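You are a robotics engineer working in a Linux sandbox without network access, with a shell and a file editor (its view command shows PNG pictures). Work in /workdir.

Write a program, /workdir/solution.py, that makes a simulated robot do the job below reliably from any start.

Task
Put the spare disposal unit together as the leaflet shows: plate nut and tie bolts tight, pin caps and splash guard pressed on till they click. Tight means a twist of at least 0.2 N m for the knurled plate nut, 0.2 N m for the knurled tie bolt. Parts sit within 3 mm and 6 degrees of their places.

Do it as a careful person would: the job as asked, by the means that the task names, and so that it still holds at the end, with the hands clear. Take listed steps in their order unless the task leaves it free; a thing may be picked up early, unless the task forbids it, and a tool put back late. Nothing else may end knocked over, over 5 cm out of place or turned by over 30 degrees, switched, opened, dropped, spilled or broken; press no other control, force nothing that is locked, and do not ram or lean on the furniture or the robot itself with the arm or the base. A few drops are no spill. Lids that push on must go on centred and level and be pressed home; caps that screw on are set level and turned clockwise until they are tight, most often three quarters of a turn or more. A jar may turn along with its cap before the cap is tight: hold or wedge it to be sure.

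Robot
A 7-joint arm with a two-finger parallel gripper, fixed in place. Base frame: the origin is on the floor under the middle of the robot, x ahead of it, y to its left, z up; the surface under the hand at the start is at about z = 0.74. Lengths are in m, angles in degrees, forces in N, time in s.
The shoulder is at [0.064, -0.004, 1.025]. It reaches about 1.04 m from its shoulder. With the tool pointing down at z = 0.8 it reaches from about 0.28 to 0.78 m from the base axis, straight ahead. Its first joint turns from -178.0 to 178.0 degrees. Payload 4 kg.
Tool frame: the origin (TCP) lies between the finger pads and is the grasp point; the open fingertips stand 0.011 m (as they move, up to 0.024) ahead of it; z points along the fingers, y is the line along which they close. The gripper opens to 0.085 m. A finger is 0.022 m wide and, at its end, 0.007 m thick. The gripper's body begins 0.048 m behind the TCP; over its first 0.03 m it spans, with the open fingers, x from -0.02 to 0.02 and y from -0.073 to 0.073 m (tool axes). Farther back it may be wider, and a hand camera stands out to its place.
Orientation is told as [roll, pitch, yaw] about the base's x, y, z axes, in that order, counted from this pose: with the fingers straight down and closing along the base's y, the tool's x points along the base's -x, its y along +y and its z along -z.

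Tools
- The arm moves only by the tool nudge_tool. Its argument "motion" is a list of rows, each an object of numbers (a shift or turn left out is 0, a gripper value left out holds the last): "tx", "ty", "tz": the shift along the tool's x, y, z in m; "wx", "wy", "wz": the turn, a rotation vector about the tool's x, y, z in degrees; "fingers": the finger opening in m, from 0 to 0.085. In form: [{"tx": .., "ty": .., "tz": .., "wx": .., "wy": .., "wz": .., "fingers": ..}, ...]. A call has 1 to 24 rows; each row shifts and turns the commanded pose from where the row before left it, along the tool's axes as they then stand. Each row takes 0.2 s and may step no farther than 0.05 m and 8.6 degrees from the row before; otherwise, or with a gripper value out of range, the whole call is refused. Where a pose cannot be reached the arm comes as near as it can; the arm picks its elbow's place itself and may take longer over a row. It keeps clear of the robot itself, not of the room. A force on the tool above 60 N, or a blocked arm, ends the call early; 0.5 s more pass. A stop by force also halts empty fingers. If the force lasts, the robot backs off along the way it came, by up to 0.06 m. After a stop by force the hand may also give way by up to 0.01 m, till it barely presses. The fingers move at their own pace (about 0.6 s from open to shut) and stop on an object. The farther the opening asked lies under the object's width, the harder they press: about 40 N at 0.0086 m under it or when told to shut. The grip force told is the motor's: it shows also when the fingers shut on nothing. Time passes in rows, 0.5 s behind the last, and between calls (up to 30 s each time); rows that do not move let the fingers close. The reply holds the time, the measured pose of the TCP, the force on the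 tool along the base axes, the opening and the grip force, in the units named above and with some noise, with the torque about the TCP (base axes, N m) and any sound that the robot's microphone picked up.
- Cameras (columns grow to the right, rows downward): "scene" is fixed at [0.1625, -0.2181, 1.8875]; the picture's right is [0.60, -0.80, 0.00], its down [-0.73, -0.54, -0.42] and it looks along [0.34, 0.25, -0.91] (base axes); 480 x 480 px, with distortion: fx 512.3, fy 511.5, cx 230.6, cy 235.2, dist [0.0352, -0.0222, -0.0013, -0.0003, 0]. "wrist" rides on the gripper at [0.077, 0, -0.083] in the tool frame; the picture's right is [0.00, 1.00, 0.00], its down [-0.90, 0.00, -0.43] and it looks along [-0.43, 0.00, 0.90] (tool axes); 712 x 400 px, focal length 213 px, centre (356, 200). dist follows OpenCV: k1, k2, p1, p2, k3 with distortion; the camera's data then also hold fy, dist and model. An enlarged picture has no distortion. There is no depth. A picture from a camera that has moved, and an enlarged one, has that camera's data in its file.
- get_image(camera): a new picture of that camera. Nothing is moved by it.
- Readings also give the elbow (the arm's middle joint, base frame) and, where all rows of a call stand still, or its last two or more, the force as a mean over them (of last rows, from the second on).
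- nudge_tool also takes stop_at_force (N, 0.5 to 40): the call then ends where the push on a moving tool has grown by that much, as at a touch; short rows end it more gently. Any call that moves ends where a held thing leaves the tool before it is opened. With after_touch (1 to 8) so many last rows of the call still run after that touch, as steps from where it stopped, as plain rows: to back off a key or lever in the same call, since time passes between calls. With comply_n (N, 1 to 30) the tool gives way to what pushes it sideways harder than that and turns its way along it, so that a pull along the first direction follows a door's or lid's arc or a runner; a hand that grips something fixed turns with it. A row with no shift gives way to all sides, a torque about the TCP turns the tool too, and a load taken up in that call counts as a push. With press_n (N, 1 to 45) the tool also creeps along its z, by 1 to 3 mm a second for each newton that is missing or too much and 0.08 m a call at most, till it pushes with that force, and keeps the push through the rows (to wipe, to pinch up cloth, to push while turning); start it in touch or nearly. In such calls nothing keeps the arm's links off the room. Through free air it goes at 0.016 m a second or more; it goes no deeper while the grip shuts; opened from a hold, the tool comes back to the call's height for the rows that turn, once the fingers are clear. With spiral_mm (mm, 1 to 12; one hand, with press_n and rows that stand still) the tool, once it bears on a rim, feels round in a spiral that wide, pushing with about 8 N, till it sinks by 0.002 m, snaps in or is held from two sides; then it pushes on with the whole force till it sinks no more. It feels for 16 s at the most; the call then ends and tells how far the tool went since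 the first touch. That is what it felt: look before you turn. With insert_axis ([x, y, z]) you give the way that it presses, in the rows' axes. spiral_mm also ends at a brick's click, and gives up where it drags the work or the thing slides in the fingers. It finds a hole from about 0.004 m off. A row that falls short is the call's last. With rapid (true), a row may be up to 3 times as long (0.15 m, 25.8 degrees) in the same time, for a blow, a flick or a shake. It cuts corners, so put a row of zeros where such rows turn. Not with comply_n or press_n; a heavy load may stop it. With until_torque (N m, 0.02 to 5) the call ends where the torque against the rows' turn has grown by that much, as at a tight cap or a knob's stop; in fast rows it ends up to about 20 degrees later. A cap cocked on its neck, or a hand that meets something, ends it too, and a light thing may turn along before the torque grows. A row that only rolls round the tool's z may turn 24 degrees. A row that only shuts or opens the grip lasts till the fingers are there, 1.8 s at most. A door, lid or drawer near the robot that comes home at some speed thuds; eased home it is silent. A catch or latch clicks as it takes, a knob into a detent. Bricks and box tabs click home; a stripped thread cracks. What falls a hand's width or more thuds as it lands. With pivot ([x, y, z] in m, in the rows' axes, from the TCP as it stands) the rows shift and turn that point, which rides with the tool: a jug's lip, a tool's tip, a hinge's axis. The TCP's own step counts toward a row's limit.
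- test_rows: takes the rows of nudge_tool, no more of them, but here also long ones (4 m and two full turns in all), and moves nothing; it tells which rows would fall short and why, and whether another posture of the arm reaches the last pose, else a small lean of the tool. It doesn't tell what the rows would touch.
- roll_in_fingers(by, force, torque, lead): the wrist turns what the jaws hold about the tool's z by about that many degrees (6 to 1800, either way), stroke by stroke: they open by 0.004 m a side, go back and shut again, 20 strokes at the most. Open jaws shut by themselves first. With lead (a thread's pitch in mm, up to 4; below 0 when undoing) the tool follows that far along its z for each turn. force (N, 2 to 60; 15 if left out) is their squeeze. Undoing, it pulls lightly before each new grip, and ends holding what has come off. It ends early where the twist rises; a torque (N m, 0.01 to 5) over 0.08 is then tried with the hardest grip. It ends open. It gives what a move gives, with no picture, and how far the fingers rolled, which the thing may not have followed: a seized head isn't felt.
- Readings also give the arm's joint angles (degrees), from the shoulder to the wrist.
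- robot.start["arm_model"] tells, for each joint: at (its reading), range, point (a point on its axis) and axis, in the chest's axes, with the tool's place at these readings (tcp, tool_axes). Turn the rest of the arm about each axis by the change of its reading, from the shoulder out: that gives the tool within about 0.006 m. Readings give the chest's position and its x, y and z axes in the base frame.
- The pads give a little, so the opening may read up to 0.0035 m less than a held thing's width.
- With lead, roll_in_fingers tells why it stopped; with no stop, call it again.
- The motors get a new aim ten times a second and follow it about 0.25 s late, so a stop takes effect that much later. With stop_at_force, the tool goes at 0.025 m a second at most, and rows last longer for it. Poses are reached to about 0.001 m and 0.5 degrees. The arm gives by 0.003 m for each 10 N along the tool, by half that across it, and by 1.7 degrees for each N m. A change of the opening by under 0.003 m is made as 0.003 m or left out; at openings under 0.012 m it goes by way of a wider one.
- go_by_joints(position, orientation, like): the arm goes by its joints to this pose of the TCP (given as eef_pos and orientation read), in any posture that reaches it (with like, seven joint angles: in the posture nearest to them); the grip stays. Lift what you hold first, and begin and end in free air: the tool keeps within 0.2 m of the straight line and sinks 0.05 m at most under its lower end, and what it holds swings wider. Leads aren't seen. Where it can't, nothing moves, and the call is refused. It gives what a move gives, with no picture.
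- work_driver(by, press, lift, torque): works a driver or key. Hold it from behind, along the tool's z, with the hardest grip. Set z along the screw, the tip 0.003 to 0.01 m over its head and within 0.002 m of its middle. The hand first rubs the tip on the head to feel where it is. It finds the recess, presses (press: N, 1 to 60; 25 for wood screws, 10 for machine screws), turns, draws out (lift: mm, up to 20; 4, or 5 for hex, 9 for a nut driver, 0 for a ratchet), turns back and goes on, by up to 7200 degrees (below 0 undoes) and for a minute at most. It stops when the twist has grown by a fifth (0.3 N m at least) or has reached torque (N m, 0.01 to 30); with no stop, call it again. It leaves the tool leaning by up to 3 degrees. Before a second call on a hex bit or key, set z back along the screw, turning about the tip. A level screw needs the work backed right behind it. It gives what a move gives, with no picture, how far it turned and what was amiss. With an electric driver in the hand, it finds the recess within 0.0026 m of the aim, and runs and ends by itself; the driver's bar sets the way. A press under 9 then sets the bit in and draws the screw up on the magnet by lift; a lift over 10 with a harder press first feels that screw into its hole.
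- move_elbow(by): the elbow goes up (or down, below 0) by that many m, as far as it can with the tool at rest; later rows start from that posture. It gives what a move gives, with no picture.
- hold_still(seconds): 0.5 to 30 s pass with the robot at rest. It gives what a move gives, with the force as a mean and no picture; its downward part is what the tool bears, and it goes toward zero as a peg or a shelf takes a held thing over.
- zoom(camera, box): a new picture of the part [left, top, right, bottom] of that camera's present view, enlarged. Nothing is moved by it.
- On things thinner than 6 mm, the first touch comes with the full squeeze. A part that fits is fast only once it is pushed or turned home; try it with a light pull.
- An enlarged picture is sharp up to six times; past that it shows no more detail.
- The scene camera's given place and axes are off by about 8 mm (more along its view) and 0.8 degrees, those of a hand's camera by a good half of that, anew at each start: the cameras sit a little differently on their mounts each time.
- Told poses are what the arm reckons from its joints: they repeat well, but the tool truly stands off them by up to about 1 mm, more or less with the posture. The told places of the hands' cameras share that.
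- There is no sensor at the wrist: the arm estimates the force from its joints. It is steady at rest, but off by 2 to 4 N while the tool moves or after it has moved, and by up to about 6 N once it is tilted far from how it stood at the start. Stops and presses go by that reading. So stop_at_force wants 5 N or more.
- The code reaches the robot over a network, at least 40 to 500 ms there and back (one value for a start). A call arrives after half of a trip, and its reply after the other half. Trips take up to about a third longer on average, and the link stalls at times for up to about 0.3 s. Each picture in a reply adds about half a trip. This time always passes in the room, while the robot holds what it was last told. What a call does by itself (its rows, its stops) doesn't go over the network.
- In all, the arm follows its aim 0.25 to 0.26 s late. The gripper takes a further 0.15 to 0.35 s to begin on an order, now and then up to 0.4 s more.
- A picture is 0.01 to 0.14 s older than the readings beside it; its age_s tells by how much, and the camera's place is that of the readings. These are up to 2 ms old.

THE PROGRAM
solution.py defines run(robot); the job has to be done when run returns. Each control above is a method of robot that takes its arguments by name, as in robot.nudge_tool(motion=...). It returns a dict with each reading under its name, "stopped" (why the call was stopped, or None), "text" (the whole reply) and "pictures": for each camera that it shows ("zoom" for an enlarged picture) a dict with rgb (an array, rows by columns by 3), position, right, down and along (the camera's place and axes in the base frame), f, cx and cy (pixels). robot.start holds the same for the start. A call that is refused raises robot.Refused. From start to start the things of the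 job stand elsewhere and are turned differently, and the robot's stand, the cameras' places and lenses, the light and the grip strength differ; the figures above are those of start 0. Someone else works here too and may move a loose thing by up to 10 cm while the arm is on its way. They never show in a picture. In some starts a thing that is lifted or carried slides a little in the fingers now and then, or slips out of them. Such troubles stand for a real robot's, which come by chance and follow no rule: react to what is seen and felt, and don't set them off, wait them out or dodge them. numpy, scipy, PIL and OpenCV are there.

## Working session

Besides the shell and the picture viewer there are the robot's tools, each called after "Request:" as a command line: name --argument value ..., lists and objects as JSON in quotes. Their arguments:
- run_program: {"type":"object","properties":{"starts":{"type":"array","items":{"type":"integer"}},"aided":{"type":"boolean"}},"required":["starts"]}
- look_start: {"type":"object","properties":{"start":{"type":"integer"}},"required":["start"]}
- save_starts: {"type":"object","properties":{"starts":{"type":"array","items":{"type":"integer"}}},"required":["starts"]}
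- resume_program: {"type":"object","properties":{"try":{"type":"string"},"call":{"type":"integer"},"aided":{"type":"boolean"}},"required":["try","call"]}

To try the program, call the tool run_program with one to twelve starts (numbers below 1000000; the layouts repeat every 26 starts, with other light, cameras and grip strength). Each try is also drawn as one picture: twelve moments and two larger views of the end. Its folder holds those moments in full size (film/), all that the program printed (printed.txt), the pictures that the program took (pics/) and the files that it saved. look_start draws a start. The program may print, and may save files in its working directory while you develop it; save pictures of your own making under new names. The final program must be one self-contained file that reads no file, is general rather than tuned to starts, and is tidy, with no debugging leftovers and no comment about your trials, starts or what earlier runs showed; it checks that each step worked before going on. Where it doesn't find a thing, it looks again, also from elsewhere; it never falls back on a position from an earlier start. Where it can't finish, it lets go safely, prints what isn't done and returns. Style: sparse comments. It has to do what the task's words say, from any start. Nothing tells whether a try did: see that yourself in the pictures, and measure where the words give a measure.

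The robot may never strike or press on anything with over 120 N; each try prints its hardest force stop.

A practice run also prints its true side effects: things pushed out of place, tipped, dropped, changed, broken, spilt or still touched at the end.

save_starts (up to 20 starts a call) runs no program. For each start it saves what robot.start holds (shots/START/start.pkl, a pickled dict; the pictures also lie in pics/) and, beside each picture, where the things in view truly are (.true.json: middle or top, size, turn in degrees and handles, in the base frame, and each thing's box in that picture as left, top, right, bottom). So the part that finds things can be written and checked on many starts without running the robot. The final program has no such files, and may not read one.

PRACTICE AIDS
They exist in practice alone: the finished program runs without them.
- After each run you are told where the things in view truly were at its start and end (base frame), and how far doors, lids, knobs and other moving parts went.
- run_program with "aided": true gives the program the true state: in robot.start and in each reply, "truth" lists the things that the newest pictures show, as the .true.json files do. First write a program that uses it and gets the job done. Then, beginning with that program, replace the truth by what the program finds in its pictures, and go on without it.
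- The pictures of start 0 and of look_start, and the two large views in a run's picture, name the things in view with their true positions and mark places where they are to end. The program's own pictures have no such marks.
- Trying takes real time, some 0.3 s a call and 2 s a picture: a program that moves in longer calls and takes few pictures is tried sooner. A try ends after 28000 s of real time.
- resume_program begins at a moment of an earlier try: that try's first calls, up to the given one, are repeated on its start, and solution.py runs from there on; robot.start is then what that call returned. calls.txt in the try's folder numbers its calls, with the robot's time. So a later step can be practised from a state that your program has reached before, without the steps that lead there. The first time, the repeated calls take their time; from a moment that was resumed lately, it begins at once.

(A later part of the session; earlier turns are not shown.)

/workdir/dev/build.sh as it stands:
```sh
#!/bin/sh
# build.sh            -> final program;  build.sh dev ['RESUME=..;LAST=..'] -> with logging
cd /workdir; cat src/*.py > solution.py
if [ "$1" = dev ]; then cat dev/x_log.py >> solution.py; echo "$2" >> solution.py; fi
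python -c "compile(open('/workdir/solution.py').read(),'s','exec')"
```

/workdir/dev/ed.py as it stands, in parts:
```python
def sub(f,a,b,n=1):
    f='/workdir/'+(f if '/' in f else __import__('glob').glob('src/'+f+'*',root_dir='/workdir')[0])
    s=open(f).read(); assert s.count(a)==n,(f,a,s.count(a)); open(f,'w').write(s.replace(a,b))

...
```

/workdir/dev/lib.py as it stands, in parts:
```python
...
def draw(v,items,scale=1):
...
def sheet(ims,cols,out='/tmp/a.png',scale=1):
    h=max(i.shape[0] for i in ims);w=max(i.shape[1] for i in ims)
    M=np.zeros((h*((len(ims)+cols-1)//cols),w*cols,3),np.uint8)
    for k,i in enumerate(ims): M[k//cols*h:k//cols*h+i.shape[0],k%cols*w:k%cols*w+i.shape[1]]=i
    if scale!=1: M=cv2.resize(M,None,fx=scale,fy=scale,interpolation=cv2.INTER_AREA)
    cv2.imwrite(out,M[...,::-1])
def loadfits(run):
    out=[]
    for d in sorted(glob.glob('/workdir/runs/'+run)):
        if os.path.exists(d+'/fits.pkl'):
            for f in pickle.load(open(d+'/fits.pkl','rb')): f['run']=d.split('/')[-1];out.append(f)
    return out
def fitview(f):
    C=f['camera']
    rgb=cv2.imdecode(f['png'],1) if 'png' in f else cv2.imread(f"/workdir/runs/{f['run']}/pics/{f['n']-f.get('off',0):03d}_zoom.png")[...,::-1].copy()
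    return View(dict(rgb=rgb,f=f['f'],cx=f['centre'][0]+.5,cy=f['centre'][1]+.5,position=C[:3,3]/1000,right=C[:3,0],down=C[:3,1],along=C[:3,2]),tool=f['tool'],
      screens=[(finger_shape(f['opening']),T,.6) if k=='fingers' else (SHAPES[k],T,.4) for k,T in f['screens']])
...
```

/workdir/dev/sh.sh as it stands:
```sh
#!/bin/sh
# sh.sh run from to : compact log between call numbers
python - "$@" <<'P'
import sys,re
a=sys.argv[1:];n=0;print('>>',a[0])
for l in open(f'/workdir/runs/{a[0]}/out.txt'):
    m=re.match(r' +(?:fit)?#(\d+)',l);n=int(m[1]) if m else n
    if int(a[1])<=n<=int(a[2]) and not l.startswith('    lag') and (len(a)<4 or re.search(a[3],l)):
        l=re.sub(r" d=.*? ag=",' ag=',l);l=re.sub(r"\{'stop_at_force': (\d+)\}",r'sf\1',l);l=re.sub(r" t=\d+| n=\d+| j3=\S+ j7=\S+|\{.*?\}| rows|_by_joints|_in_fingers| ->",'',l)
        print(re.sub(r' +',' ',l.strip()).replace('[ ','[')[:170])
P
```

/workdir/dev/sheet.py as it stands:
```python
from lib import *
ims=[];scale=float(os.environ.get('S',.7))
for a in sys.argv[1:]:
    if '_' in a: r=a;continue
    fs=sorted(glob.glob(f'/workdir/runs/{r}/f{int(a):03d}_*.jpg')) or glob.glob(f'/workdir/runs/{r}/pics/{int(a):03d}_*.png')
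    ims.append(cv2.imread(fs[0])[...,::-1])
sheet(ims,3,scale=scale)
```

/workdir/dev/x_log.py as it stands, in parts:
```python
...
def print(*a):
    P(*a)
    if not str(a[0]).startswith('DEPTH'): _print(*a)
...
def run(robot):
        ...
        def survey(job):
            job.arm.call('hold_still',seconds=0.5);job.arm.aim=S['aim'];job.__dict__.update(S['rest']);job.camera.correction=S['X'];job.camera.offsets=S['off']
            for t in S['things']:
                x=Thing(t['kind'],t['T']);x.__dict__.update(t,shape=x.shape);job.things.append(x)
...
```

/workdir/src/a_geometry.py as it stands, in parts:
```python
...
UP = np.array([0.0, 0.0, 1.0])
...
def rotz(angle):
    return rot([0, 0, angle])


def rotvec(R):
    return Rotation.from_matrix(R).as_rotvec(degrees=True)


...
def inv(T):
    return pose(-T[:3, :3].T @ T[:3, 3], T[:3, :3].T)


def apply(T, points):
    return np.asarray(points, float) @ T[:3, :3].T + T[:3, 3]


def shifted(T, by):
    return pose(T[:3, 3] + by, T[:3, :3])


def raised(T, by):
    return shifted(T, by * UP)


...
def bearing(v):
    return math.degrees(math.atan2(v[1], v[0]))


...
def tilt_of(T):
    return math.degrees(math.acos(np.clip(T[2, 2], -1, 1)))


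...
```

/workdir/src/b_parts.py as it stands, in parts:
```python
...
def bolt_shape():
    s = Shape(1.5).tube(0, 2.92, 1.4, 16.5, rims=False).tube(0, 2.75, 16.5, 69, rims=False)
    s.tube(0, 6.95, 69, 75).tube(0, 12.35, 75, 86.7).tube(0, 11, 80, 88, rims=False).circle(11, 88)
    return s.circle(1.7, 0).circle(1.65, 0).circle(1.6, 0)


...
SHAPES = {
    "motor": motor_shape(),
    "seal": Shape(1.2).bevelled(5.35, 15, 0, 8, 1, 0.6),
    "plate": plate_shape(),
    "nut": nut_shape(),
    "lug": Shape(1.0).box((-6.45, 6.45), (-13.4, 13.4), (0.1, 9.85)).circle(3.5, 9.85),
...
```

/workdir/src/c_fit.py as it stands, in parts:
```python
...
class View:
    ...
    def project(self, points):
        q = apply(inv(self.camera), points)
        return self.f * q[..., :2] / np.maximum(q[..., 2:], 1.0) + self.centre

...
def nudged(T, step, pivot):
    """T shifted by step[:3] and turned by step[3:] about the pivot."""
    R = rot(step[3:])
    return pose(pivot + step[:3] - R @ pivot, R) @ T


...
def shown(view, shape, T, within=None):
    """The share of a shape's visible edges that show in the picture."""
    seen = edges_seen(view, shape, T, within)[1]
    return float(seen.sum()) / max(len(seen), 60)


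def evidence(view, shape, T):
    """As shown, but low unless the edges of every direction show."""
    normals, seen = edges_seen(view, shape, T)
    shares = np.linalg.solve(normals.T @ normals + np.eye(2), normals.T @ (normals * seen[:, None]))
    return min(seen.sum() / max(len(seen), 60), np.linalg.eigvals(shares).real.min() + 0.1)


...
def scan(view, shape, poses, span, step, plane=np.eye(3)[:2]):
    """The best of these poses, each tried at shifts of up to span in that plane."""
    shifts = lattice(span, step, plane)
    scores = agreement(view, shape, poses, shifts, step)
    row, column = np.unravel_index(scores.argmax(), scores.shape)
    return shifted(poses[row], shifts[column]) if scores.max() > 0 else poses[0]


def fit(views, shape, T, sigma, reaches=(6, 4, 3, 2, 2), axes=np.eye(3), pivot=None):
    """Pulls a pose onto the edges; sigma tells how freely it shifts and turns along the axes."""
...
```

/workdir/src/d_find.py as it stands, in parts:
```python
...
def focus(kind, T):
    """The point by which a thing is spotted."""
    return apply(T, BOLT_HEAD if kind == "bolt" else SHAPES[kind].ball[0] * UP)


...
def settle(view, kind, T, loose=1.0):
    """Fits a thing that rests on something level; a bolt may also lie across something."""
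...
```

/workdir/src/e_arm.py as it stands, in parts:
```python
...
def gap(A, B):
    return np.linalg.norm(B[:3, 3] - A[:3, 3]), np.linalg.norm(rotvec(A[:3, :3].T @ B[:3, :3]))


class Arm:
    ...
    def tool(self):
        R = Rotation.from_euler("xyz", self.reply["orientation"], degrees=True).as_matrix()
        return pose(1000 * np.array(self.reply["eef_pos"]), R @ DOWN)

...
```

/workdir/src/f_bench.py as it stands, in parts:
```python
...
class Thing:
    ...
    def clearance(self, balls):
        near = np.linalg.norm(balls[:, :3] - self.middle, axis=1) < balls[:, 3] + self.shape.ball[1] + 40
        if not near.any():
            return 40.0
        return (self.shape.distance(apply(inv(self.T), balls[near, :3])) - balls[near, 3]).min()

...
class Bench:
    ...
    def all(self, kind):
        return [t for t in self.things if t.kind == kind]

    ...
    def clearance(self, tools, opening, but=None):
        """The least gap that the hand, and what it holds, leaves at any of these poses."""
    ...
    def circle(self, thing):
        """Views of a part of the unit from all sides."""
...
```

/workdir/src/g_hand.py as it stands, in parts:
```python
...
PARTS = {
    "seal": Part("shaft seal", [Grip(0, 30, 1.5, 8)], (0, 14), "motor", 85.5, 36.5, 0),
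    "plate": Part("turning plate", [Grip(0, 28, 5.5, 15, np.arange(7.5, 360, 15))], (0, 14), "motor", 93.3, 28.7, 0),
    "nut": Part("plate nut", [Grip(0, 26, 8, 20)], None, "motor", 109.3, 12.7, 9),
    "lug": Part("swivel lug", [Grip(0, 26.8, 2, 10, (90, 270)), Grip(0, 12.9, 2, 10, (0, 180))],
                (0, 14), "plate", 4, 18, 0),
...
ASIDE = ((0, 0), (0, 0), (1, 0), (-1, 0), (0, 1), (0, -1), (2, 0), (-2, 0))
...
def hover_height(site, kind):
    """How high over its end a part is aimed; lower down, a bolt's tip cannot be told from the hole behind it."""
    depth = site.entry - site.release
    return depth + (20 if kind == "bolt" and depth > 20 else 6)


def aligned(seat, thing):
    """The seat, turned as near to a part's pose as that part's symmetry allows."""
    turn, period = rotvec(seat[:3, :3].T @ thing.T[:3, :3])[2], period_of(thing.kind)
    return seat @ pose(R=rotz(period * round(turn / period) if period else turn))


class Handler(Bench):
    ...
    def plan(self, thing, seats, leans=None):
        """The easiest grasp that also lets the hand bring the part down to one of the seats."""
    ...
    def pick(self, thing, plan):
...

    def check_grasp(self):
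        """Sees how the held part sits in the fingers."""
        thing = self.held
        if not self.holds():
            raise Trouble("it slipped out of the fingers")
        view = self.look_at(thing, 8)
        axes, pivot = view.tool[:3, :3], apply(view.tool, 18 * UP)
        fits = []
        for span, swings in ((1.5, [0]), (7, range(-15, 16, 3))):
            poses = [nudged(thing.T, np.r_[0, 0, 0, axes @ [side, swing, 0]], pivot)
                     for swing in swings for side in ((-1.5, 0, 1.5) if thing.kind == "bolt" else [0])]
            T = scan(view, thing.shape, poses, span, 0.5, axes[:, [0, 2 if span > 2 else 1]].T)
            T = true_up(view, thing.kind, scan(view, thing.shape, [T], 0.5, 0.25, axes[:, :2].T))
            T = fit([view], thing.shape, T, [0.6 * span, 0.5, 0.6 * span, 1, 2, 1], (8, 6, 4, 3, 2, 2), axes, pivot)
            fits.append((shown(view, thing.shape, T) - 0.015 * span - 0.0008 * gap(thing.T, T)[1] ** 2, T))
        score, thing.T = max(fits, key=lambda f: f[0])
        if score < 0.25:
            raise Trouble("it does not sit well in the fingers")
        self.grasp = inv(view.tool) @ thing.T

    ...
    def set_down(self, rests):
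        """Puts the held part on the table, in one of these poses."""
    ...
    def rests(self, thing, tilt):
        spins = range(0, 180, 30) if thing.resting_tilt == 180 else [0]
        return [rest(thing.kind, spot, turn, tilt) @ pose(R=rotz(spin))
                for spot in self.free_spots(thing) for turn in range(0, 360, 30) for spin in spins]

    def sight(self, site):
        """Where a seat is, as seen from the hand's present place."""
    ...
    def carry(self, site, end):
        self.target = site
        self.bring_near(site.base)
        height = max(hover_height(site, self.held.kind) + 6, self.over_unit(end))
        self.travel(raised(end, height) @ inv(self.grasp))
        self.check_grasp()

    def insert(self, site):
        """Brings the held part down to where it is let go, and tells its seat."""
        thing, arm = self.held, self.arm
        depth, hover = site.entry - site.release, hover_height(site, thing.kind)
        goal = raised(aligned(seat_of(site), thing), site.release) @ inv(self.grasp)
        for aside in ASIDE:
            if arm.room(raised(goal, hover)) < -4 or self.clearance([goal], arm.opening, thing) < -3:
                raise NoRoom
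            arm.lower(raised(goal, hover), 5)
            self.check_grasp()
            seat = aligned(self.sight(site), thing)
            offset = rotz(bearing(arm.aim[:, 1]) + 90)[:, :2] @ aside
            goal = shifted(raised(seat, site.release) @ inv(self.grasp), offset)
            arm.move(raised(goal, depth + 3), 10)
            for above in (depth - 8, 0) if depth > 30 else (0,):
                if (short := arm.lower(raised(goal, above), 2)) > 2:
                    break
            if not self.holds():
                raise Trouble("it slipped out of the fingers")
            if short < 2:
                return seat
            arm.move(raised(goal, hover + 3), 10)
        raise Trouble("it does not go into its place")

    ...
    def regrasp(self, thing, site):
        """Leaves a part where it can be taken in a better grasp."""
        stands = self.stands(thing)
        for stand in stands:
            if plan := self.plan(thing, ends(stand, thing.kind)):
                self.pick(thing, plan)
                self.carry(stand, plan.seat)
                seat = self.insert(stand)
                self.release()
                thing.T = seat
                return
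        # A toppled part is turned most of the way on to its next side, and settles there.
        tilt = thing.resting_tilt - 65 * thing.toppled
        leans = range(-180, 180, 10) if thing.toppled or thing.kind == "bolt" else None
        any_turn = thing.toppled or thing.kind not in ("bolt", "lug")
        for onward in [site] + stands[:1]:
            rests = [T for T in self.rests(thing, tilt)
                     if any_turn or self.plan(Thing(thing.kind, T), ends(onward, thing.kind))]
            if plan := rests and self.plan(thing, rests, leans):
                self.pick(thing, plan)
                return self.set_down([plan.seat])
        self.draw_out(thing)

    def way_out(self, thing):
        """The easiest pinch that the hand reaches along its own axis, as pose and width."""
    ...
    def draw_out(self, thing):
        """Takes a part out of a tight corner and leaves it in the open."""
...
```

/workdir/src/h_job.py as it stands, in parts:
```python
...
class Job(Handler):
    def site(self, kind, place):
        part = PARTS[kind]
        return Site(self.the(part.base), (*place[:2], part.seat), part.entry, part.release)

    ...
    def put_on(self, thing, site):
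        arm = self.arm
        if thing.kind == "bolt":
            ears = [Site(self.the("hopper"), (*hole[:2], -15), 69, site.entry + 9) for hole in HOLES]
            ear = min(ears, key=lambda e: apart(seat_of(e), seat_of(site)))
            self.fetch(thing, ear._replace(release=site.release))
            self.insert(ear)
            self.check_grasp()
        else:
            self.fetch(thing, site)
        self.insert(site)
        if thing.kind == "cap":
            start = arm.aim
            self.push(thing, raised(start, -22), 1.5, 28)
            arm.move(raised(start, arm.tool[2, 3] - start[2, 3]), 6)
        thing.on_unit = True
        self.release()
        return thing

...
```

```bash
cd /workdir/dev; cat > t_bolt4.py <<'E'
from lib import *
CASES={'035_start103':[455,457,464],'035_start119':[370,372],'035_start124':[427,429,521,523],'035_start125':[526,528,535,542],'037_start133':[376,378],'037_start140':[661,663,793,795,802,809]}
if not os.path.exists('/tmp/b4.pkl'):
    pickle.dump([f for r,ns in CASES.items() for f in loadfits(r) if f['n'] in ns],open('/tmp/b4.pkl','wb'))
F=pickle.load(open('/tmp/b4.pkl','rb'))
class J(Handler):
    def __init__(s,v,T): s.v=v;s.held=Thing('bolt',T)
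    def holds(s): return True
    def look_at(s,*a): return s.v
exec(sys.argv[1] if len(sys.argv)>1 else '')
ims=[]
for f in F:
    v=fitview(f);o=[]
    for sw in(-3,0,3):
        j=J(v,nudged(f['T'],np.r_[0,0,0,v.tool[:3,1]*sw],apply(v.tool,18*UP)));j.check_grasp();o.append('(%5.1f %4.1f %5.1f)'%tuple(j.grasp[:3,3]))
        if sw==0: T=j.held.T
    print(f['run'][-3:],f['n'],*o)
    u=v.project(T[:3,3]).astype(int);big=draw(v,[(SHAPES['bolt'],T)],3);big=cv2.copyMakeBorder(big,120,120,120,120,cv2.BORDER_CONSTANT)
    im=big[3*u[1]+30:3*u[1]+240,3*u[0]+30:3*u[0]+210].copy();cv2.putText(im,str(f['n']),(3,14),0,.5,(255,255,0),1);ims.append(im)
sheet(ims,7)
E
PYTHONPATH=.:$PYTHONPATH python t_bolt4.py > /tmp/o1; PYTHONPATH=.:$PYTHONPATH python t_bolt4.py "SHAPES['bolt'].circle(2.92,1.4).circle(2.9,1.4).circle(2.88,1.4)" > /tmp/o2; paste /tmp/o1 /tmp/o2 | cut -c1-140
```

```text
103 455 (-10.3 -0.7  98.1) (-10.1 -0.8  98.1) (-10.2 -0.8  97.5)	103 455 (-10.8 -0.7  98.1) (-10.9 -0.7  98.4) (-10.7 -0.7  97.8)
103 457 ( -2.8 -0.5  98.3) ( -1.8 -0.5  99.2) ( -1.5 -0.5  99.1)	103 457 ( -2.8 -0.6  98.4) ( -3.0 -0.6  99.1) ( -3.0 -0.6  99.1)
103 464 (-13.0 -0.8  96.6) (-13.0 -0.8  96.6) (  8.4 -0.3  98.8)	103 464 (-15.2 -0.8  98.1) (-15.2 -0.8  98.1) (  7.8 -0.1  98.7)
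119 370 ( -0.7 -0.6 100.0) ( -1.2 -0.6  99.5) ( -0.5 -0.6  99.8)	119 370 ( -0.2 -0.6  99.6) ( -0.1 -0.6  99.5) ( -0.2 -0.6  99.7)
119 372 ( -0.5 -0.6 100.0) ( -0.9 -0.6  99.7) (  0.3 -0.6  99.5)	119 372 ( -0.1 -0.6  99.9) ( -0.0 -0.6  99.8) ( -0.0 -0.6  99.8)
124 427 ( -0.1  0.2  98.4) (  2.4  0.2  98.8) (  5.8 -0.0  98.7)	124 427 ( -0.5  0.2  98.6) ( -0.7  0.2  99.3) (  5.1 -0.1  98.8)
124 429 (  2.2  0.0  98.0) (  1.9  0.1  98.4) ( 10.5 -0.0  97.6)	124 429 ( -0.4  0.1  98.4) ( -0.6  0.1  98.8) ( 10.2  0.0  97.7)
124 521 ( -1.2 -0.3  99.3) ( -1.2 -0.3  99.3) ( -1.5 -0.3  99.5)	124 521 ( -1.5 -0.4  99.5) ( -1.5 -0.4  99.5) ( -1.4 -0.4  99.3)
124 523 ( -1.2 -0.4  98.5) ( -0.5 -0.4  98.7) ( -0.7 -0.3  99.0)	124 523 ( -0.8 -0.4  98.5) ( -0.9 -0.4  98.7) ( -1.0 -0.3  99.0)
125 526 (  2.4  0.2  98.6) (  3.6  0.2  98.2) (  2.1  0.2  98.2)	125 526 (  0.5  0.2  98.6) (  0.5  0.1  98.5) (  0.6  0.1  98.3)
125 528 (  2.5  0.2  98.0) (  2.3  0.2  98.0) (  2.5  0.2  98.0)	125 528 (  0.6  0.2  98.2) (  0.6  0.2  98.1) (  0.6  0.2  98.1)
125 535 (  1.1  0.1  98.0) (  1.3  0.1  98.0) (  1.0  0.1  97.9)	125 535 ( -0.6  0.0  98.1) ( -0.6  0.0  98.3) ( -0.6  0.0  98.0)
125 542 ( -0.4  0.0  97.9) ( -0.2  0.0  97.8) ( -0.4  0.0  97.8)	125 542 ( -2.0 -0.0  98.0) ( -2.0 -0.0  98.1) ( -1.9 -0.0  97.9)
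133 376 ( -1.0  0.4  99.1) ( -0.6  0.4  99.0) ( -0.7  0.4  99.0)	133 376 ( -1.5  0.4  99.1) ( -1.4  0.4  99.1) ( -1.4  0.3  99.0)
133 378 ( -0.6  0.4  99.0) ( -0.4  0.4  98.9) ( -0.2  0.4  99.0)	133 378 ( -1.3  0.4  99.0) ( -1.3  0.4  99.0) ( -1.4  0.4  99.2)
140 661 ( -0.3 -1.7 100.5) ( -1.8 -1.7 100.6) (  1.2 -1.7 100.6)	140 661 ( -0.9 -1.7 100.5) ( -1.0 -1.7 100.6) ( -1.3 -1.7 101.6)
140 663 ( -0.5 -1.7 101.4) ( -0.9 -1.6 100.6) ( -0.5 -1.7 101.4)	140 663 ( -0.9 -1.7 101.3) ( -0.6 -1.6 100.6) ( -0.9 -1.7 101.3)
140 793 ( -0.7 -1.4 100.1) (  1.0 -1.3 100.0) ( -1.3 -1.4 101.4)	140 793 ( -1.2 -1.4 100.1) ( -1.3 -1.4 100.6) ( -1.3 -1.4 100.6)
140 795 ( -0.2 -1.3 100.0) ( -0.2 -1.3 100.0) (  0.4 -1.3 100.4)	140 795 ( -0.9 -1.4 100.0) ( -0.9 -1.4 100.0) ( -1.0 -1.4 100.4)
140 802 ( -3.9 -1.2 100.0) ( -1.4 -1.1 100.2) ( -3.8 -1.2 100.0)	140 802 ( -3.7 -1.2 100.0) ( -3.6 -1.2  99.9) ( -3.6 -1.2  99.9)
140 809 ( -4.7 -1.2 100.1) ( -4.8 -1.2  99.9) ( -4.7 -1.2  99.9)	140 809 ( -4.8 -1.2 100.1) ( -4.7 -1.2 100.0) ( -4.7 -1.2  99.8)
```

View /tmp/a.png

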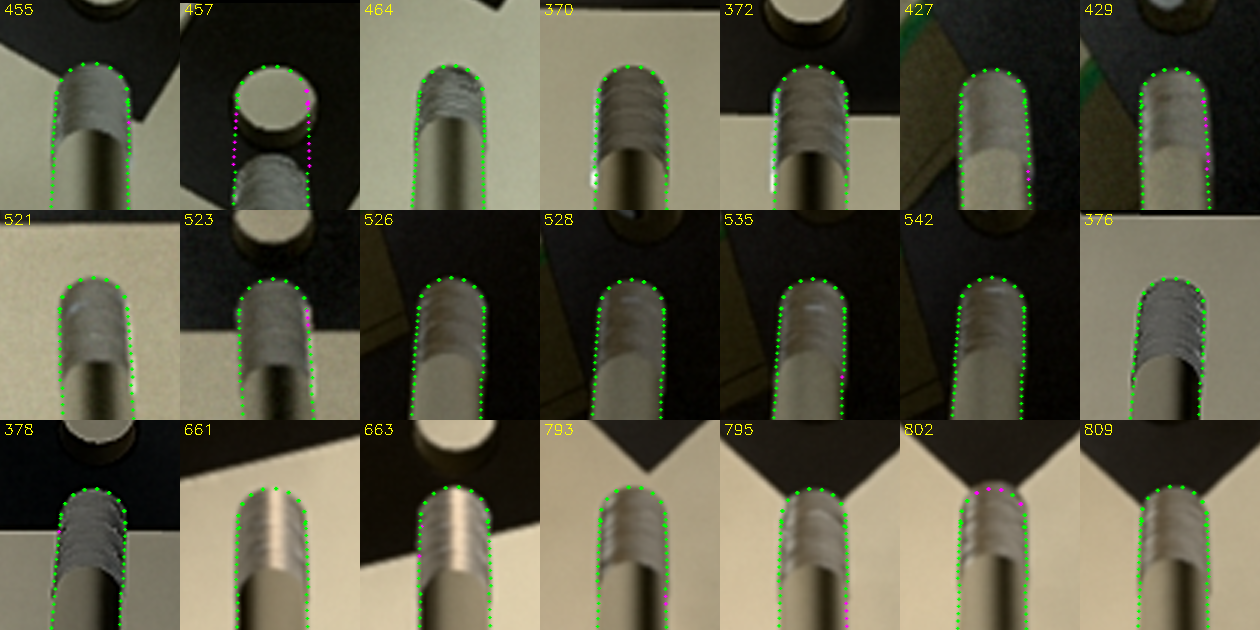

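```bash
cd /workdir/dev; cat > t_bolt5.py <<'E'
from lib import *
class J(Handler):
    def __init__(s,v,T): s.v=v;s.held=Thing('bolt',T)
    def holds(s): return True
    def look_at(s,*a): return s.v
A=SHAPES['bolt'];B=bolt_shape().circle(2.92,1.4).circle(2.9,1.4).circle(2.88,1.4)
D=defaultdict(list)
for run in ['037_start128','037_start130','037_start133','037_start135','037_start138','037_start139','037_start140','035_start124','035_start119','035_start125']:
  for f in loadfits(run):
    if f['kind']!='bolt': continue
    v=fitview(f)
    if f['who']=='check_grasp':
        o=[]
        for sh in(A,B):
            SHAPES['bolt']=sh;j=J(v,f['T'])
            try: j.check_grasp()
            except Trouble: pass
            o.append(apply(inv(v.tool),j.held.T[:3,3]))
        lean=180-tilt_of(v.tool);low=f['T'][2,3]<870 and f['T'][2,3]>840
        D['grasp',lean>25,low].append(o[1]-o[0])
        if lean<25 and low: print(run[-3:],f['n'],'z %.1f'%f['T'][2,3],o[0].round(1),o[1].round(1))
    elif shown(v,A,f['T'])>.45:
        D[f['who'],tilt_of(f['T'])>45].append([evidence(v,B,f['T'])-evidence(v,A,f['T'])]+list(settle(v,'bolt',f['T'])[:3,3]*0+fit([v],B,f['T'],[4,4,.5,0,0,5])[:3,3]-fit([v],A,f['T'],[4,4,.5,0,0,5])[:3,3]))
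for k,x in D.items(): x=np.array(x);print(k,len(x),'mean',x.mean(0),'sd',x.std(0),'max',abs(x).max(0))
E
time PYTHONPATH=.:$PYTHONPATH python t_bolt5.py
```

```text
133 383 z 854.6 [-0.2  0.5 98.9] [-1.4  0.4 99.1]
133 385 z 852.0 [ 2.7  0.6 98.8] [ 3.7  0.7 98.7]
133 391 z 851.0 [ 4.3  0.6 98.6] [ 6.9  0.7 98.2]
133 397 z 852.8 [-0.1  0.3 98.7] [-1.1  0.3 98.7]
140 668 z 855.0 [ 1.9 -1.8 99.9] [ 4.7 -1.7 99.7]
140 670 z 851.8 [ 3.4 -1.8 99.8] [ 4.  -1.7 99.8]
140 676 z 851.4 [ 4.  -5.4 99.1] [ 3.2 -1.6 99.6]
140 683 z 852.0 [ 5.2 -6.5 99.4] [ 4.5 -6.4 99.6]
140 689 z 853.9 [ 6.8 -8.6 99.2] [ 5.3 -6.3 99.8]
140 695 z 852.3 [ 7.4 -2.2 99.9] [  5.2  -2.2 100.4]
140 701 z 851.7 [  7.8  -2.1 100. ] [  6.5  -2.2 100.2]
140 707 z 852.2 [  8.3  -2.2 100. ] [ 8.7 -5.6 99.7]
140 713 z 852.4 [ 7.2 -7.9 99.4] [ 7.7 -5.4 99.6]
140 814 z 855.0 [-3.9 -1.2 99.3] [-4.8 -1.3 99.7]
140 816 z 851.6 [-3.9 -1.3 99.2] [-4.8 -1.3 99.5]
124 434 z 855.4 [ 2.   0.2 98.2] [ 0.5  0.3 98.5]
124 436 z 852.3 [ 2.2  0.1 98.2] [ 1.8  0.1 98.3]
124 442 z 850.4 [ 2.1  0.1 98.1] [ 3.3  0.  97.7]
124 448 z 850.4 [ 1.7  0.1 98.1] [ 2.8  0.1 97.7]
124 454 z 851.2 [ 2.2  0.1 98.2] [ 2.6  0.2 98. ]
124 460 z 851.4 [ 2.5  0.1 97.9] [ 3.4  0.1 97.8]
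124 466 z 851.5 [ 2.3  0.1 98. ] [ 3.1  0.1 97.7]
124 472 z 852.9 [ 2.5  0.1 98. ] [ 3.4  0.1 97.8]
124 528 z 855.0 [-0.5 -0.2 99.3] [-0.5 -0.2 99.3]
124 530 z 852.0 [-1.1 -0.7 99. ] [-1.1 -0.7 99. ]
119 377 z 854.5 [-0.6 -0.6 99.8] [-0.6 -0.6 99.8]
119 379 z 851.5 [ -2.   -2.1 100.4] [ -2.   -2.1 100.4]
119 385 z 850.7 [ -2.   -2.  100.2] [ -2.   -2.  100.2]
119 391 z 850.7 [ -2.8  -3.3 100.6] [ -2.8  -3.3 100.6]
119 398 z 851.1 [ -1.7  -1.  100.5] [ -1.7  -1.  100.5]
119 404 z 850.9 [ -2.1  -2.5 100. ] [ -2.1  -2.5 100. ]
125 547 z 854.1 [-0.1  0.1 98. ] [-0.1  0.1 98.1]
125 549 z 851.6 [-0.1  0.  98.1] [-0.7  0.  98.2]
125 555 z 850.6 [ 1.2  0.4 98.2] [ 1.4  0.4 98.1]
125 562 z 850.4 [ 0.5  0.4 98.2] [-1.   0.4 98.3]
125 568 z 851.0 [ 3.   0.1 98.1] [ 3.7  0.2 98. ]
125 575 z 851.4 [ 2.8  0.1 98.3] [ 1.5  0.1 98.5]
125 582 z 850.9 [ 3.6  0.2 98.1] [ 2.5  0.1 98.3]
125 589 z 851.2 [ 2.5  0.1 98.2] [ 1.   0.1 98.4]
125 595 z 851.1 [ 4.3 -0.  98.3] [ 3.1 -0.1 98.6]
('confirm', True) 48 mean [-0.   -0.01  0.01 -0.02] sd [0.02 0.04 0.04 0.09] max [0.06 0.12 0.15 0.31]
('grasp', True, np.False_) 66 mean [ 0.07 -0.01 -0.09] sd [0.24 0.22 0.3 ] max [0.98 1.51 1.4 ]
('grasp', True, np.True_) 51 mean [ 0.05  0.02 -0.07] sd [0.14 0.18 0.17] max [0.43 1.3  0.63]
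('inspect', False) 105 mean [0. 0. 0. 0.] sd [0. 0. 0. 0.] max [0. 0. 0. 0.]
('confirm', False) 18 mean [0. 0. 0. 0.] sd [0. 0. 0. 0.] max [0. 0. 0. 0.]
('grasp', False, np.False_) 18 mean [-1.02 -0.02  0.15] sd [1.31 0.05 0.21] max [3.09 0.11 0.63]
('grasp', False, np.True_) 40 mean [-0.14  0.12  0.04] sd [1.08 0.96 0.25] max [2.83 3.85 0.63]
real	3m30.472s
user	3m33.413s
sys	0m2.542s
```

```bash
cd /workdir/dev; cat ed.py | head -20; cat > /tmp/e1.py <<'E'
from ed import *
sub('b_','''    return s.circle(1.7, 0).circle(1.65, 0).circle(1.6, 0)
''','''    # The tip counts threefold.
    for r, z in 3 * [(1.65, 0), (2.9, 1.4)]:
        s.circle(r, z)
    return s
''')
sub('g_','''    return depth + (20 if kind == "bolt" and depth > 20 else 6)''','''    return depth + (6 if kind != "bolt" else 20 if depth > 20 else 9)''')
sub('g_','''    def check_grasp(self):
        """Sees how the held part sits in the fingers."""''','''    def check_grasp(self, trust=1.0):
        """Sees how the held part sits in the fingers; trust is how far it is expected to sit as before."""''')
sub('g_','''            fits.append((shown(view, thing.shape, T) - 0.015 * span - 0.0008 * gap(thing.T, T)[1] ** 2, T))''',
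'''            fits.append((shown(view, thing.shape, T) - trust * (0.015 * span + 0.0008 * gap(thing.T, T)[1] ** 2), T))''')
sub('g_','''        for aside in ASIDE:
''','''        # From above, too little is seen of a bolt that is already through the hopper's ear.
        hidden = thing.kind == "bolt" and site.base.kind == "motor" and tilt_of(goal) > 155
        for attempt, aside in enumerate(ASIDE):
''')
sub('g_','''            self.check_grasp()
            seat = aligned(self.sight(site), thing)
            offset = rotz(bearing(arm.aim[:, 1]) + 90)[:, :2] @ aside
            goal = shifted(raised(seat, site.release) @ inv(self.grasp), offset)
''','''            if not hidden:
                self.check_grasp(0.5 if attempt else 1.0)
            seat = aligned(self.sight(site), thing)
            end, offset = raised(seat, site.release), rotz(bearing(arm.aim[:, 1]) + 90)[:, :2] @ aside
            step = np.r_[0, 0, 0, 1.1 * np.cross(offset, UP)] if thing.kind == "bolt" else np.r_[offset, 0, 0, 0]
            goal = nudged(end, step, focus(thing.kind, end)) @ inv(self.grasp)
''')
sub('h_','''            self.insert(ear)
            self.check_grasp()
''','''            self.insert(ear)
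''')
sub('g_','''        self.draw_out(thing)

    def way_out''','''        if not self.make_room(thing):
            self.draw_out(thing)

    def make_room(self, thing):
        """Moves aside a loose part that hems this one in without bearing it; tells whether there was one."""
        around, body = np.array([[*focus(thing.kind, thing.T), 30]]), np.c_[thing.points, np.zeros(len(thing.points))]
        for other in self.things:
            if (other.kind in PARTS and other is not thing and not other.on_unit and other.clearance(around) < 0
                    and all(Thing(other.kind, raised(other.T, h)).clearance(body) > -1.5 for h in range(3, 20, 3))
                    and (plan := self.plan(other, self.rests(other, other.resting_tilt)))):
                self.pick(other, plan)
                self.set_down([plan.seat])
                return True
        return False

    def way_out''')
E
PYTHONPATH=.:$PYTHONPATH python /tmp/e1.py; cd ..; diff -u keep/src_037/g_hand.py src/g_hand.py | grep -c '^[+-]'; awk 'length>120{print FILENAME": "FNR": "length}' src/*.py; dev/build.sh dev 'RESUME="/workdir/runs/037_start134/state215.pkl";LAST=12'; grep -n "" runs/037_start134/calls.txt | sed -n 214,218p | cut -c1-150
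```

```text
def sub(f,a,b,n=1):
    f='/workdir/'+(f if '/' in f else __import__('glob').glob('src/'+f+'*',root_dir='/workdir')[0])
    s=open(f).read(); assert s.count(a)==n,(f,a,s.count(a)); open(f,'w').write(s.replace(a,b))

def cut(f,a,b,new):
    import glob
    f=glob.glob('/workdir/src/'+f+'*')[0];s=open(f).read();i=s.index(a);j=s.index(b,i) if b else len(s);old=s[i:j]
    open(f,'w').write(s[:i]+new+s[j:]);return old
37
214:214 544.9 s nudge_tool
215:215 546.3 s nudge_tool
216:216 547.6 s nudge_tool
217:217 550.3 s go_by_joints
218:218 553.0 s go_by_joints
```

```bash
cd /workdir; sed -i "s/job.arm.aim=S\['aim'\];job.__dict__/job.arm.aim=S['aim'] if gap(S['aim'],job.arm.tool)[0]<3 else job.arm.tool;job.__dict__/" dev/x_log.py; dev/build.sh dev 'RESUME="/workdir/runs/037_start134/state215.pkl";LAST=11'; grep -c "gap(S" solution.py
```

```text
1
```

Request:
resume_program --try "037_start134" --call 228

```text
start 134: the program ran to its end; ended at 856 s after 165 calls; force stops 0; side effects: none; picture: runs/038_start134/film.png
truly, at the start (base frame, m): shaft seal middle [0.525, 0.582, 0.744], turned -114.0 degrees; turning plate middle [0.607, 0.311, 0.751], turned -95.0 degrees; swivel lug middle [0.453, 0.326, 0.745], turned -45.0 degrees; swivel lug middle [0.465, 0.105, 0.745], turned 85.0 degrees; slotted ring middle [0.558, 0.468, 0.757], turned -84.0 degrees; green gasket middle [0.708, 0.456, 0.755], turned -83.0 degrees; black hopper middle [0.701, -0.042, 0.783], turned -5.0 degrees; mounting ring middle [0.481, -0.317, 0.744], turned -45.0 degrees; knurled plate nut middle [0.743, 0.194, 0.75], turned 61.0 degrees; splash guard middle [0.679, -0.251, 0.748], turned -120.0 degrees; red pin cap middle [0.622, 0.566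, 0.745], turned 154.0 degrees; red pin cap middle [0.428, 0.411, 0.745], turned 42.0 degrees; knurled tie bolt middle [0.426, -0.114, 0.748], turned 162.0 degrees; knurled tie bolt middle [0.565, -0.166, 0.748], turned -28.0 degrees; knurled tie bolt middle [0.569, -0.041, 0.748], turned 11.0 degrees; bolt block middle [0.48, -0.05, 0.76], turned -90.0 degrees
truly, at the end (base frame, m): turning plate middle [0.626, 0.15, 0.844], turned -90.0 degrees; swivel lug middle [0.625, 0.119, 0.842], turned -90.0 degrees; swivel lug middle [0.626, 0.182, 0.842], turned 90.0 degrees; slotted ring middle [0.626, 0.15, 0.842], turned -120.0 degrees; green gasket middle [0.625, 0.15, 0.848], turned -86.0 degrees; black hopper middle [0.701, -0.042, 0.783], turned -5.0 degrees; mounting ring middle [0.481, -0.317, 0.744], turned -45.0 degrees; knurled plate nut middle [0.625, 0.15, 0.859], turned 46.0 degrees; splash guard middle [0.679, -0.251, 0.748], turned -120.0 degrees; red pin cap middle [0.625, 0.119, 0.853], turned -14.0 degrees; red pin cap middle [0.626, 0.181, 0.853], turned 38.0 degrees; knurled tie bolt middle [0.426, -0.114, 0.748], turned 162.0 degrees; knurled tie bolt middle [0.565, -0.166, 0.748], turned -28.0 degrees; knurled tie bolt middle [0.569, -0.041, 0.748], turned 11.0 degrees; disposal unit motor middle [0.611, 0.145, 0.802], turned -90.0 degrees; bolt block middle [0.48, -0.05, 0.76], turned -90.0 degrees
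```

```bash
cd /workdir; dev/sh.sh 038_start134 0 900 'plan|TROUBLE in install|== |sure|STOP' | cut -c1-150 | uniq | head -70; grep -n "== install bolt" runs/037_start133/out.txt runs/035_start124/out.txt runs/035_start125/out.txt runs/035_start119/out.txt | cut -c1-100
```

```text
>> 038_start134
== install cap (call 216, real 411)
plan cap [620.42 564.97 740. ] tilt 0.0 yaw 0.0 pick lean 15 q=[47. 76. 0. 26. 5. 64. -19.] place lean 15 q=[20. 43. 0. 77. 17. 59. -89.] 0.1s
sure -0.19
TROUBLE in install it is not where it was
== recover (call 220, real 415)
== install cap (call 222, real 416)
== search cap (call 222, real 416)
sure 0.77
== regrasp cap (call 227, real 422)
plan cap None 0.0s
plan gasket [708.37 456.87 752. ] tilt 0.0 yaw 0.0 pick lean 8 q=[34. 78. 0. 18. 5. 78. -34.] place lean 8 q=[30. 48. 0. 90. 7. 35. -35.] 0.4s
sure 0.90
== set_down (call 235, real 432)
== regrasp cap (call 242, real 440)
plan cap None 0.0s
== draw_out cap (call 242, real 441)
sure 0.82
== set_down (call 251, real 450)
TROUBLE in install it had to be moved first
== recover (call 258, real 458)
== install cap (call 260, real 460)
== search cap (call 260, real 460)
sure 0.45
sure 0.88
== regrasp cap (call 269, real 467)
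plan cap [555.63 310.75 747.01] tilt 90.0 yaw 42.0 pick lean 20 q=[34. 72. 0. 36. 3. 92. 8.] place lean 45 q=[-37. 63. 0. 74. -53. 62. 131.] 0.1s
sure 0.94
== set_down (call 277, real 476)
plan cap [649. -147. 740.] tilt 0.0 yaw 60.0 pick lean 0 q=[-14. 56. 0. 69. 0. 55. 104.] place lean 0 q=[12. 45. 0. 72. -0. 64. 108.] 0.2s
sure 0.85
#303 15 sf28 [624.9 119.6 871. ] F[0.3, -0.4, 3.1] w=14.1/30 heard: snap| stopped in row 15 (force) STOP snap
== install ring (call 306, real 518)
plan ring [558.14 467.57 740. ] tilt 0.0 yaw 6.0 pick lean 0 q=[41. 59. 0. 59. -0. 62. 114.] place lean 0 q=[14. 40. 0. 82. 0. 58. 106.] 2.7s
sure 0.88
== install gasket (call 327, real 543)
plan gasket [559. 318. 740.] tilt 0.0 yaw 0.0 pick lean 8 q=[34. 48. 0. 90. 12. 39. 107.] place lean 8 q=[18. 37. 0. 85. 9. 56. 97.] 2.5s
sure 0.91
TROUBLE in install it does not sit well in the fingers
== recover (call 339, real 557)
== set_down (call 340, real 559)
== install gasket (call 359, real 586)
plan gasket [544. 288. 740.] tilt 0.0 yaw -0.0 pick lean 8 q=[34. 46. 0. 95. 13. 38. -89.] place lean 8 q=[18. 37. 0. 85. 9. 56. -83.] 2.7s
sure 0.86
runs/037_start133/out.txt:373:== install bolt (call 288, real 996)
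runs/037_start133/out.txt:446:== install bolt (call 337, real 1096)
runs/037_start133/out.txt:547:== install bolt (call 403, real 1206)
runs/035_start124/out.txt:522:== install bolt (call 356, real 1190)
runs/035_start124/out.txt:569:== install bolt (call 385, real 1240)
runs/035_start124/out.txt:726:== install bolt (call 478, real 1416)
runs/035_start125/out.txt:631:== install bolt (call 456, real 1217)
runs/035_start125/out.txt:678:== install bolt (call 485, real 1272)
runs/035_start125/out.txt:879:== install bolt (call 603, real 1494)
runs/035_start125/out.txt:919:== install bolt (call 630, real 1545)
runs/035_start125/out.txt:923:== install bolt (call 631, real 1547)
runs/035_start125/out.txt:1035:== install bolt (call 685, real 1936)
runs/035_start125/out.txt:1150:== install bolt (call 765, real 2684)
runs/035_start125/out.txt:1282:== install bolt (call 824, real 3111)
runs/035_start119/out.txt:367:== install bolt (call 266, real 992)
runs/035_start119/out.txt:415:== install bolt (call 295, real 1044)
runs/035_start119/out.txt:474:== install bolt (call 330, real 1105)
```

```bash
cd /workdir; dev/sh.sh 038_start134 327 381 'fit|f=|STOP' | cut -c1-150 | head -40; cd dev; PYTHONPATH=.:$PYTHONPATH python sheet.py 038_start134 339 371 373
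```

```text
>> 038_start134
fit#327 inspect ring [625.53 150.65 825.23] tilt 0.1 yaw -30.2 ag=0.86
fit#327 inspect ring [623.92 149.84 827.71] tilt 3.2 yaw -29.9 ag=0.68
#328 2 f=21.2 [583.3 125.9 925.3] F[0.4, -0.3, 0.7] w=20.8/0
fit#331 confirm gasket [562.18 318.23 740.12] tilt 0.0 yaw 0.0 ag=0.91
#334 1 f=2.2 [532.9 270.1 767.2] F[1.4, -0.2, 0.8] w=10.2/29
fit#339 check_grasp gasket [624.43 150.54 882.12] tilt 0.9 yaw -29.9 ag=0.21
fit#339 check_grasp gasket [621.73 155.72 886.38] tilt 12.3 yaw -29.3 ag=0.24
#345 1 f=19.2 [514.6 240.4 770.8] F[1.3, -0.6, 0.3] w=19.2/0
#347 4 f=85.0 [515. 240.3 885.8] F[0.9, -0.9, -0.1] w=84.8/0
fit#359 relocate motor [624.8 150.38 739.99] tilt 0.0 yaw -90.0 ag=0.86
fit#359 relocate motor [624.8 150.38 739.99] tilt 0.0 yaw -90.0 ag=0.86
fit#359 relocate motor [624.8 150.38 739.99] tilt 0.0 yaw -90.0 ag=0.86
fit#359 relocate motor [624.8 150.38 739.99] tilt 0.0 yaw -90.0 ag=0.86
#360 2 f=21.2 [610.9 147.1 945.2] F[-0.3, 0.1, 1.1] w=21.1/0
fit#364 confirm gasket [535.53 294.32 740.14] tilt 0.0 yaw 0.0 ag=0.86
#367 1 f=2.2 [495. 255.3 767.1] F[1.3, -1.0, 0.8] w=9.9/26
fit#372 check_grasp gasket [624.84 153.07 881.03] tilt 0.5 yaw -14.8 ag=0.31
fit#372 check_grasp gasket [622.16 154.83 874.58] tilt 4.6 yaw -15.0 ag=0.80
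fit#374 check_grasp gasket [625.63 151.47 866.29] tilt 1.2 yaw -15.5 ag=0.85
fit#374 check_grasp gasket [625.26 151.22 867.36] tilt 1.8 yaw -15.3 ag=0.82
fit#375 sight motor [624.85 150.52 739.96] tilt 0.0 yaw -90.0 ag=0.88
#378 1 f=19.2 [575.7 121. 889.9] F[1.6, -1.1, 0.0] w=18.9/0
fit#380 inspect gasket [624.87 150.21 845.09] tilt 0.4 yaw -15.5 ag=0.76
fit#380 inspect gasket [624.84 150.22 847.59] tilt 2.7 yaw -15.5 ag=0.70Traceback (most recent call last):
  File "/workdir/dev/sheet.py", line 6, in <module>
    ims.append(cv2.imread(fs[0])[...,::-1])
                          ~~^^^
IndexError: list index out of range
```

View /tmp/a.png

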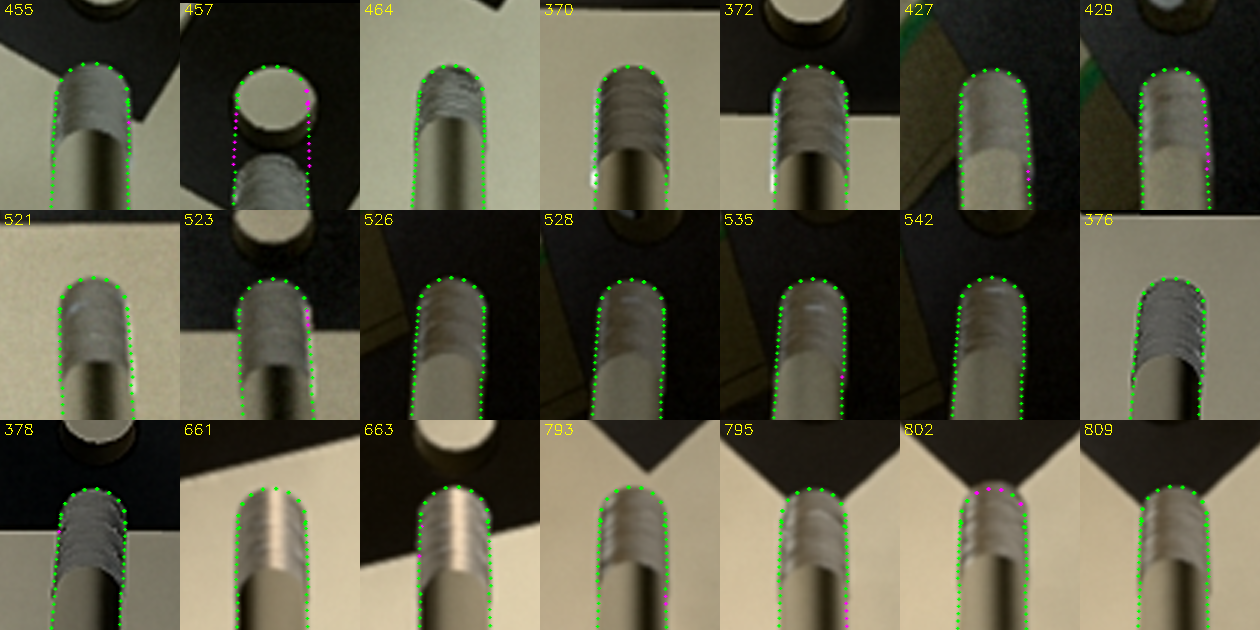

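```bash
cd /workdir/dev; PYTHONPATH=.:$PYTHONPATH python sheet.py 038_start134 339 372 374; cat > /tmp/t.py <<'E'
from lib import *
for f in loadfits('038_start134'):
    if f['n'] in(339,372):
        v=fitview(f);ax=v.tool[:3,:3];pv=apply(v.tool,18*UP);sh=SHAPES['gasket']
        P=[nudged(f['T0'],np.r_[0,0,0,ax@[a,b,0]],pv) for a in range(-24,25,2) for b in range(-15,16,3)]
        T=fit([v],sh,scan(v,sh,P,7,.5,ax[:,[0,2]].T),[3,.5,3,2,2,1],(8,6,4,3,2,2),ax,pv)
        print(f['n'],rotvec(T[:3,:3]@f['T0'][:3,:3].T)@ax,(T[:3,3]-f['T0'][:3,3])@ax,shown(v,sh,T))
E
PYTHONPATH=.:$PYTHONPATH python /tmp/t.py
```

```text
339 [6.22 8.92 0.11] [ 8.9  -0.96  7.74] 0.426269783045199
372 [-4.17 -4.97 -0.08] [-3.53  1.    4.85] 0.8387318343567334
```

View /tmp/a.png

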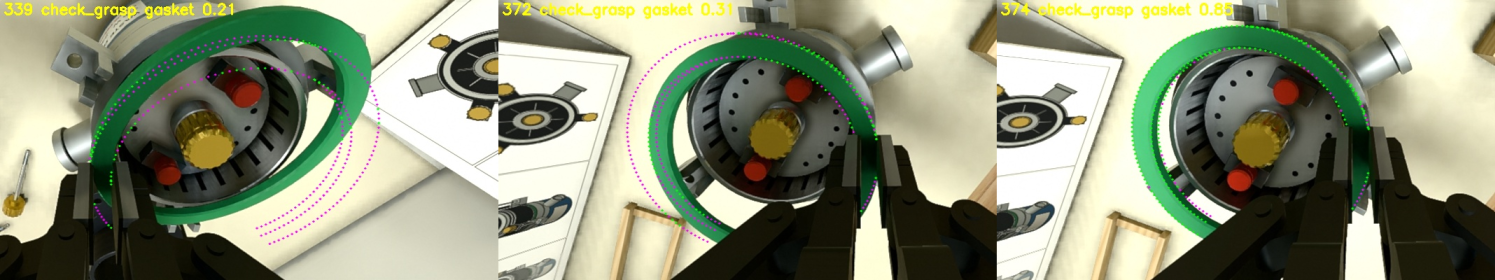

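```bash
cd /workdir; dev/build.sh dev 'RESUME="/workdir/runs/035_start125/state485.pkl";LAST=15'; cd dev; PYTHONPATH=.:$PYTHONPATH timeout 500 python t_plan.py '[3,20,21]' 2>&1 | tail
```

```text
3 calls 367 room 1 cpu 20 ring:3s gasket:5s detour:bolt h60/6 bolt:3s b60/12 h0/8 h60/3
20 calls 336 room 1 cpu 17 ring:3s gasket:5s h60/7 h60/6 h60/3
21 calls 338 room 2 cpu 18 ring:4s gasket:6s h50/4 h60/4 h50/8
```

Request:
resume_program --try "035_start125" --call 485

```text
start 125: the program ran to its end; ended at 1101 s after 84 calls; force stops 0; side effects: none; picture: runs/039_start125/film.png
truly, at the start (base frame, m): shaft seal middle [0.374, 0.303, 0.744], turned -93.0 degrees; turning plate middle [0.409, 0.081, 0.751], turned -13.0 degrees; swivel lug middle [0.479, 0.374, 0.745], turned -18.0 degrees; swivel lug middle [0.572, 0.259, 0.745], turned 164.0 degrees; slotted ring middle [0.504, 0.491, 0.757], turned 170.0 degrees; green gasket middle [0.654, 0.427, 0.755], turned -78.0 degrees; black hopper middle [0.632, -0.102, 0.783], turned -87.0 degrees; mounting ring middle [0.459, -0.309, 0.744], turned -62.0 degrees; knurled plate nut middle [0.739, 0.103, 0.75], turned -80.0 degrees; splash guard middle [0.759, -0.283, 0.748], turned -176.0 degrees; red pin cap middle [0.717, 0.162, 0.745], turned -103.0 degrees; red pin cap middle [0.632, 0.305, 0.745], turned -64.0 degrees; knurled tie bolt middle [0.443, -0.204, 0.748], turned -83.0 degrees; knurled tie bolt middle [0.494, -0.182, 0.748], turned -177.0 degrees; knurled tie bolt middle [0.49, -0.077, 0.748], turned 51.0 degrees; bolt block middle [0.43, -0.1, 0.76], turned -90.0 degrees
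truly, at the end (base frame, m): turning plate middle [0.575, 0.1, 0.844], turned -92.0 degrees; slotted ring middle [0.575, 0.1, 0.842], turned 135.0 degrees; green gasket middle [0.575, 0.101, 0.848], turned -111.0 degrees; black hopper middle [0.56, 0.101, 0.894], turned -90.0 degrees; mounting ring middle [0.459, -0.309, 0.744], turned -62.0 degrees; knurled plate nut middle [0.575, 0.1, 0.859], turned -98.0 degrees; splash guard middle [0.759, -0.283, 0.748], turned -176.0 degrees; knurled tie bolt middle [0.615, 0.169, 0.886], turned 45.0 degrees; knurled tie bolt middle [0.495, 0.1, 0.886], turned 163.0 degrees; knurled tie bolt middle [0.615, 0.031, 0.886], turned 159.0 degrees; disposal unit motor middle [0.561, 0.095, 0.802], turned -90.0 degrees; bolt block middle [0.43, -0.1, 0.76], turned -90.0 degrees; ring rest middle [0.655, 0.425, 0.746], turned -79.0 degrees
```

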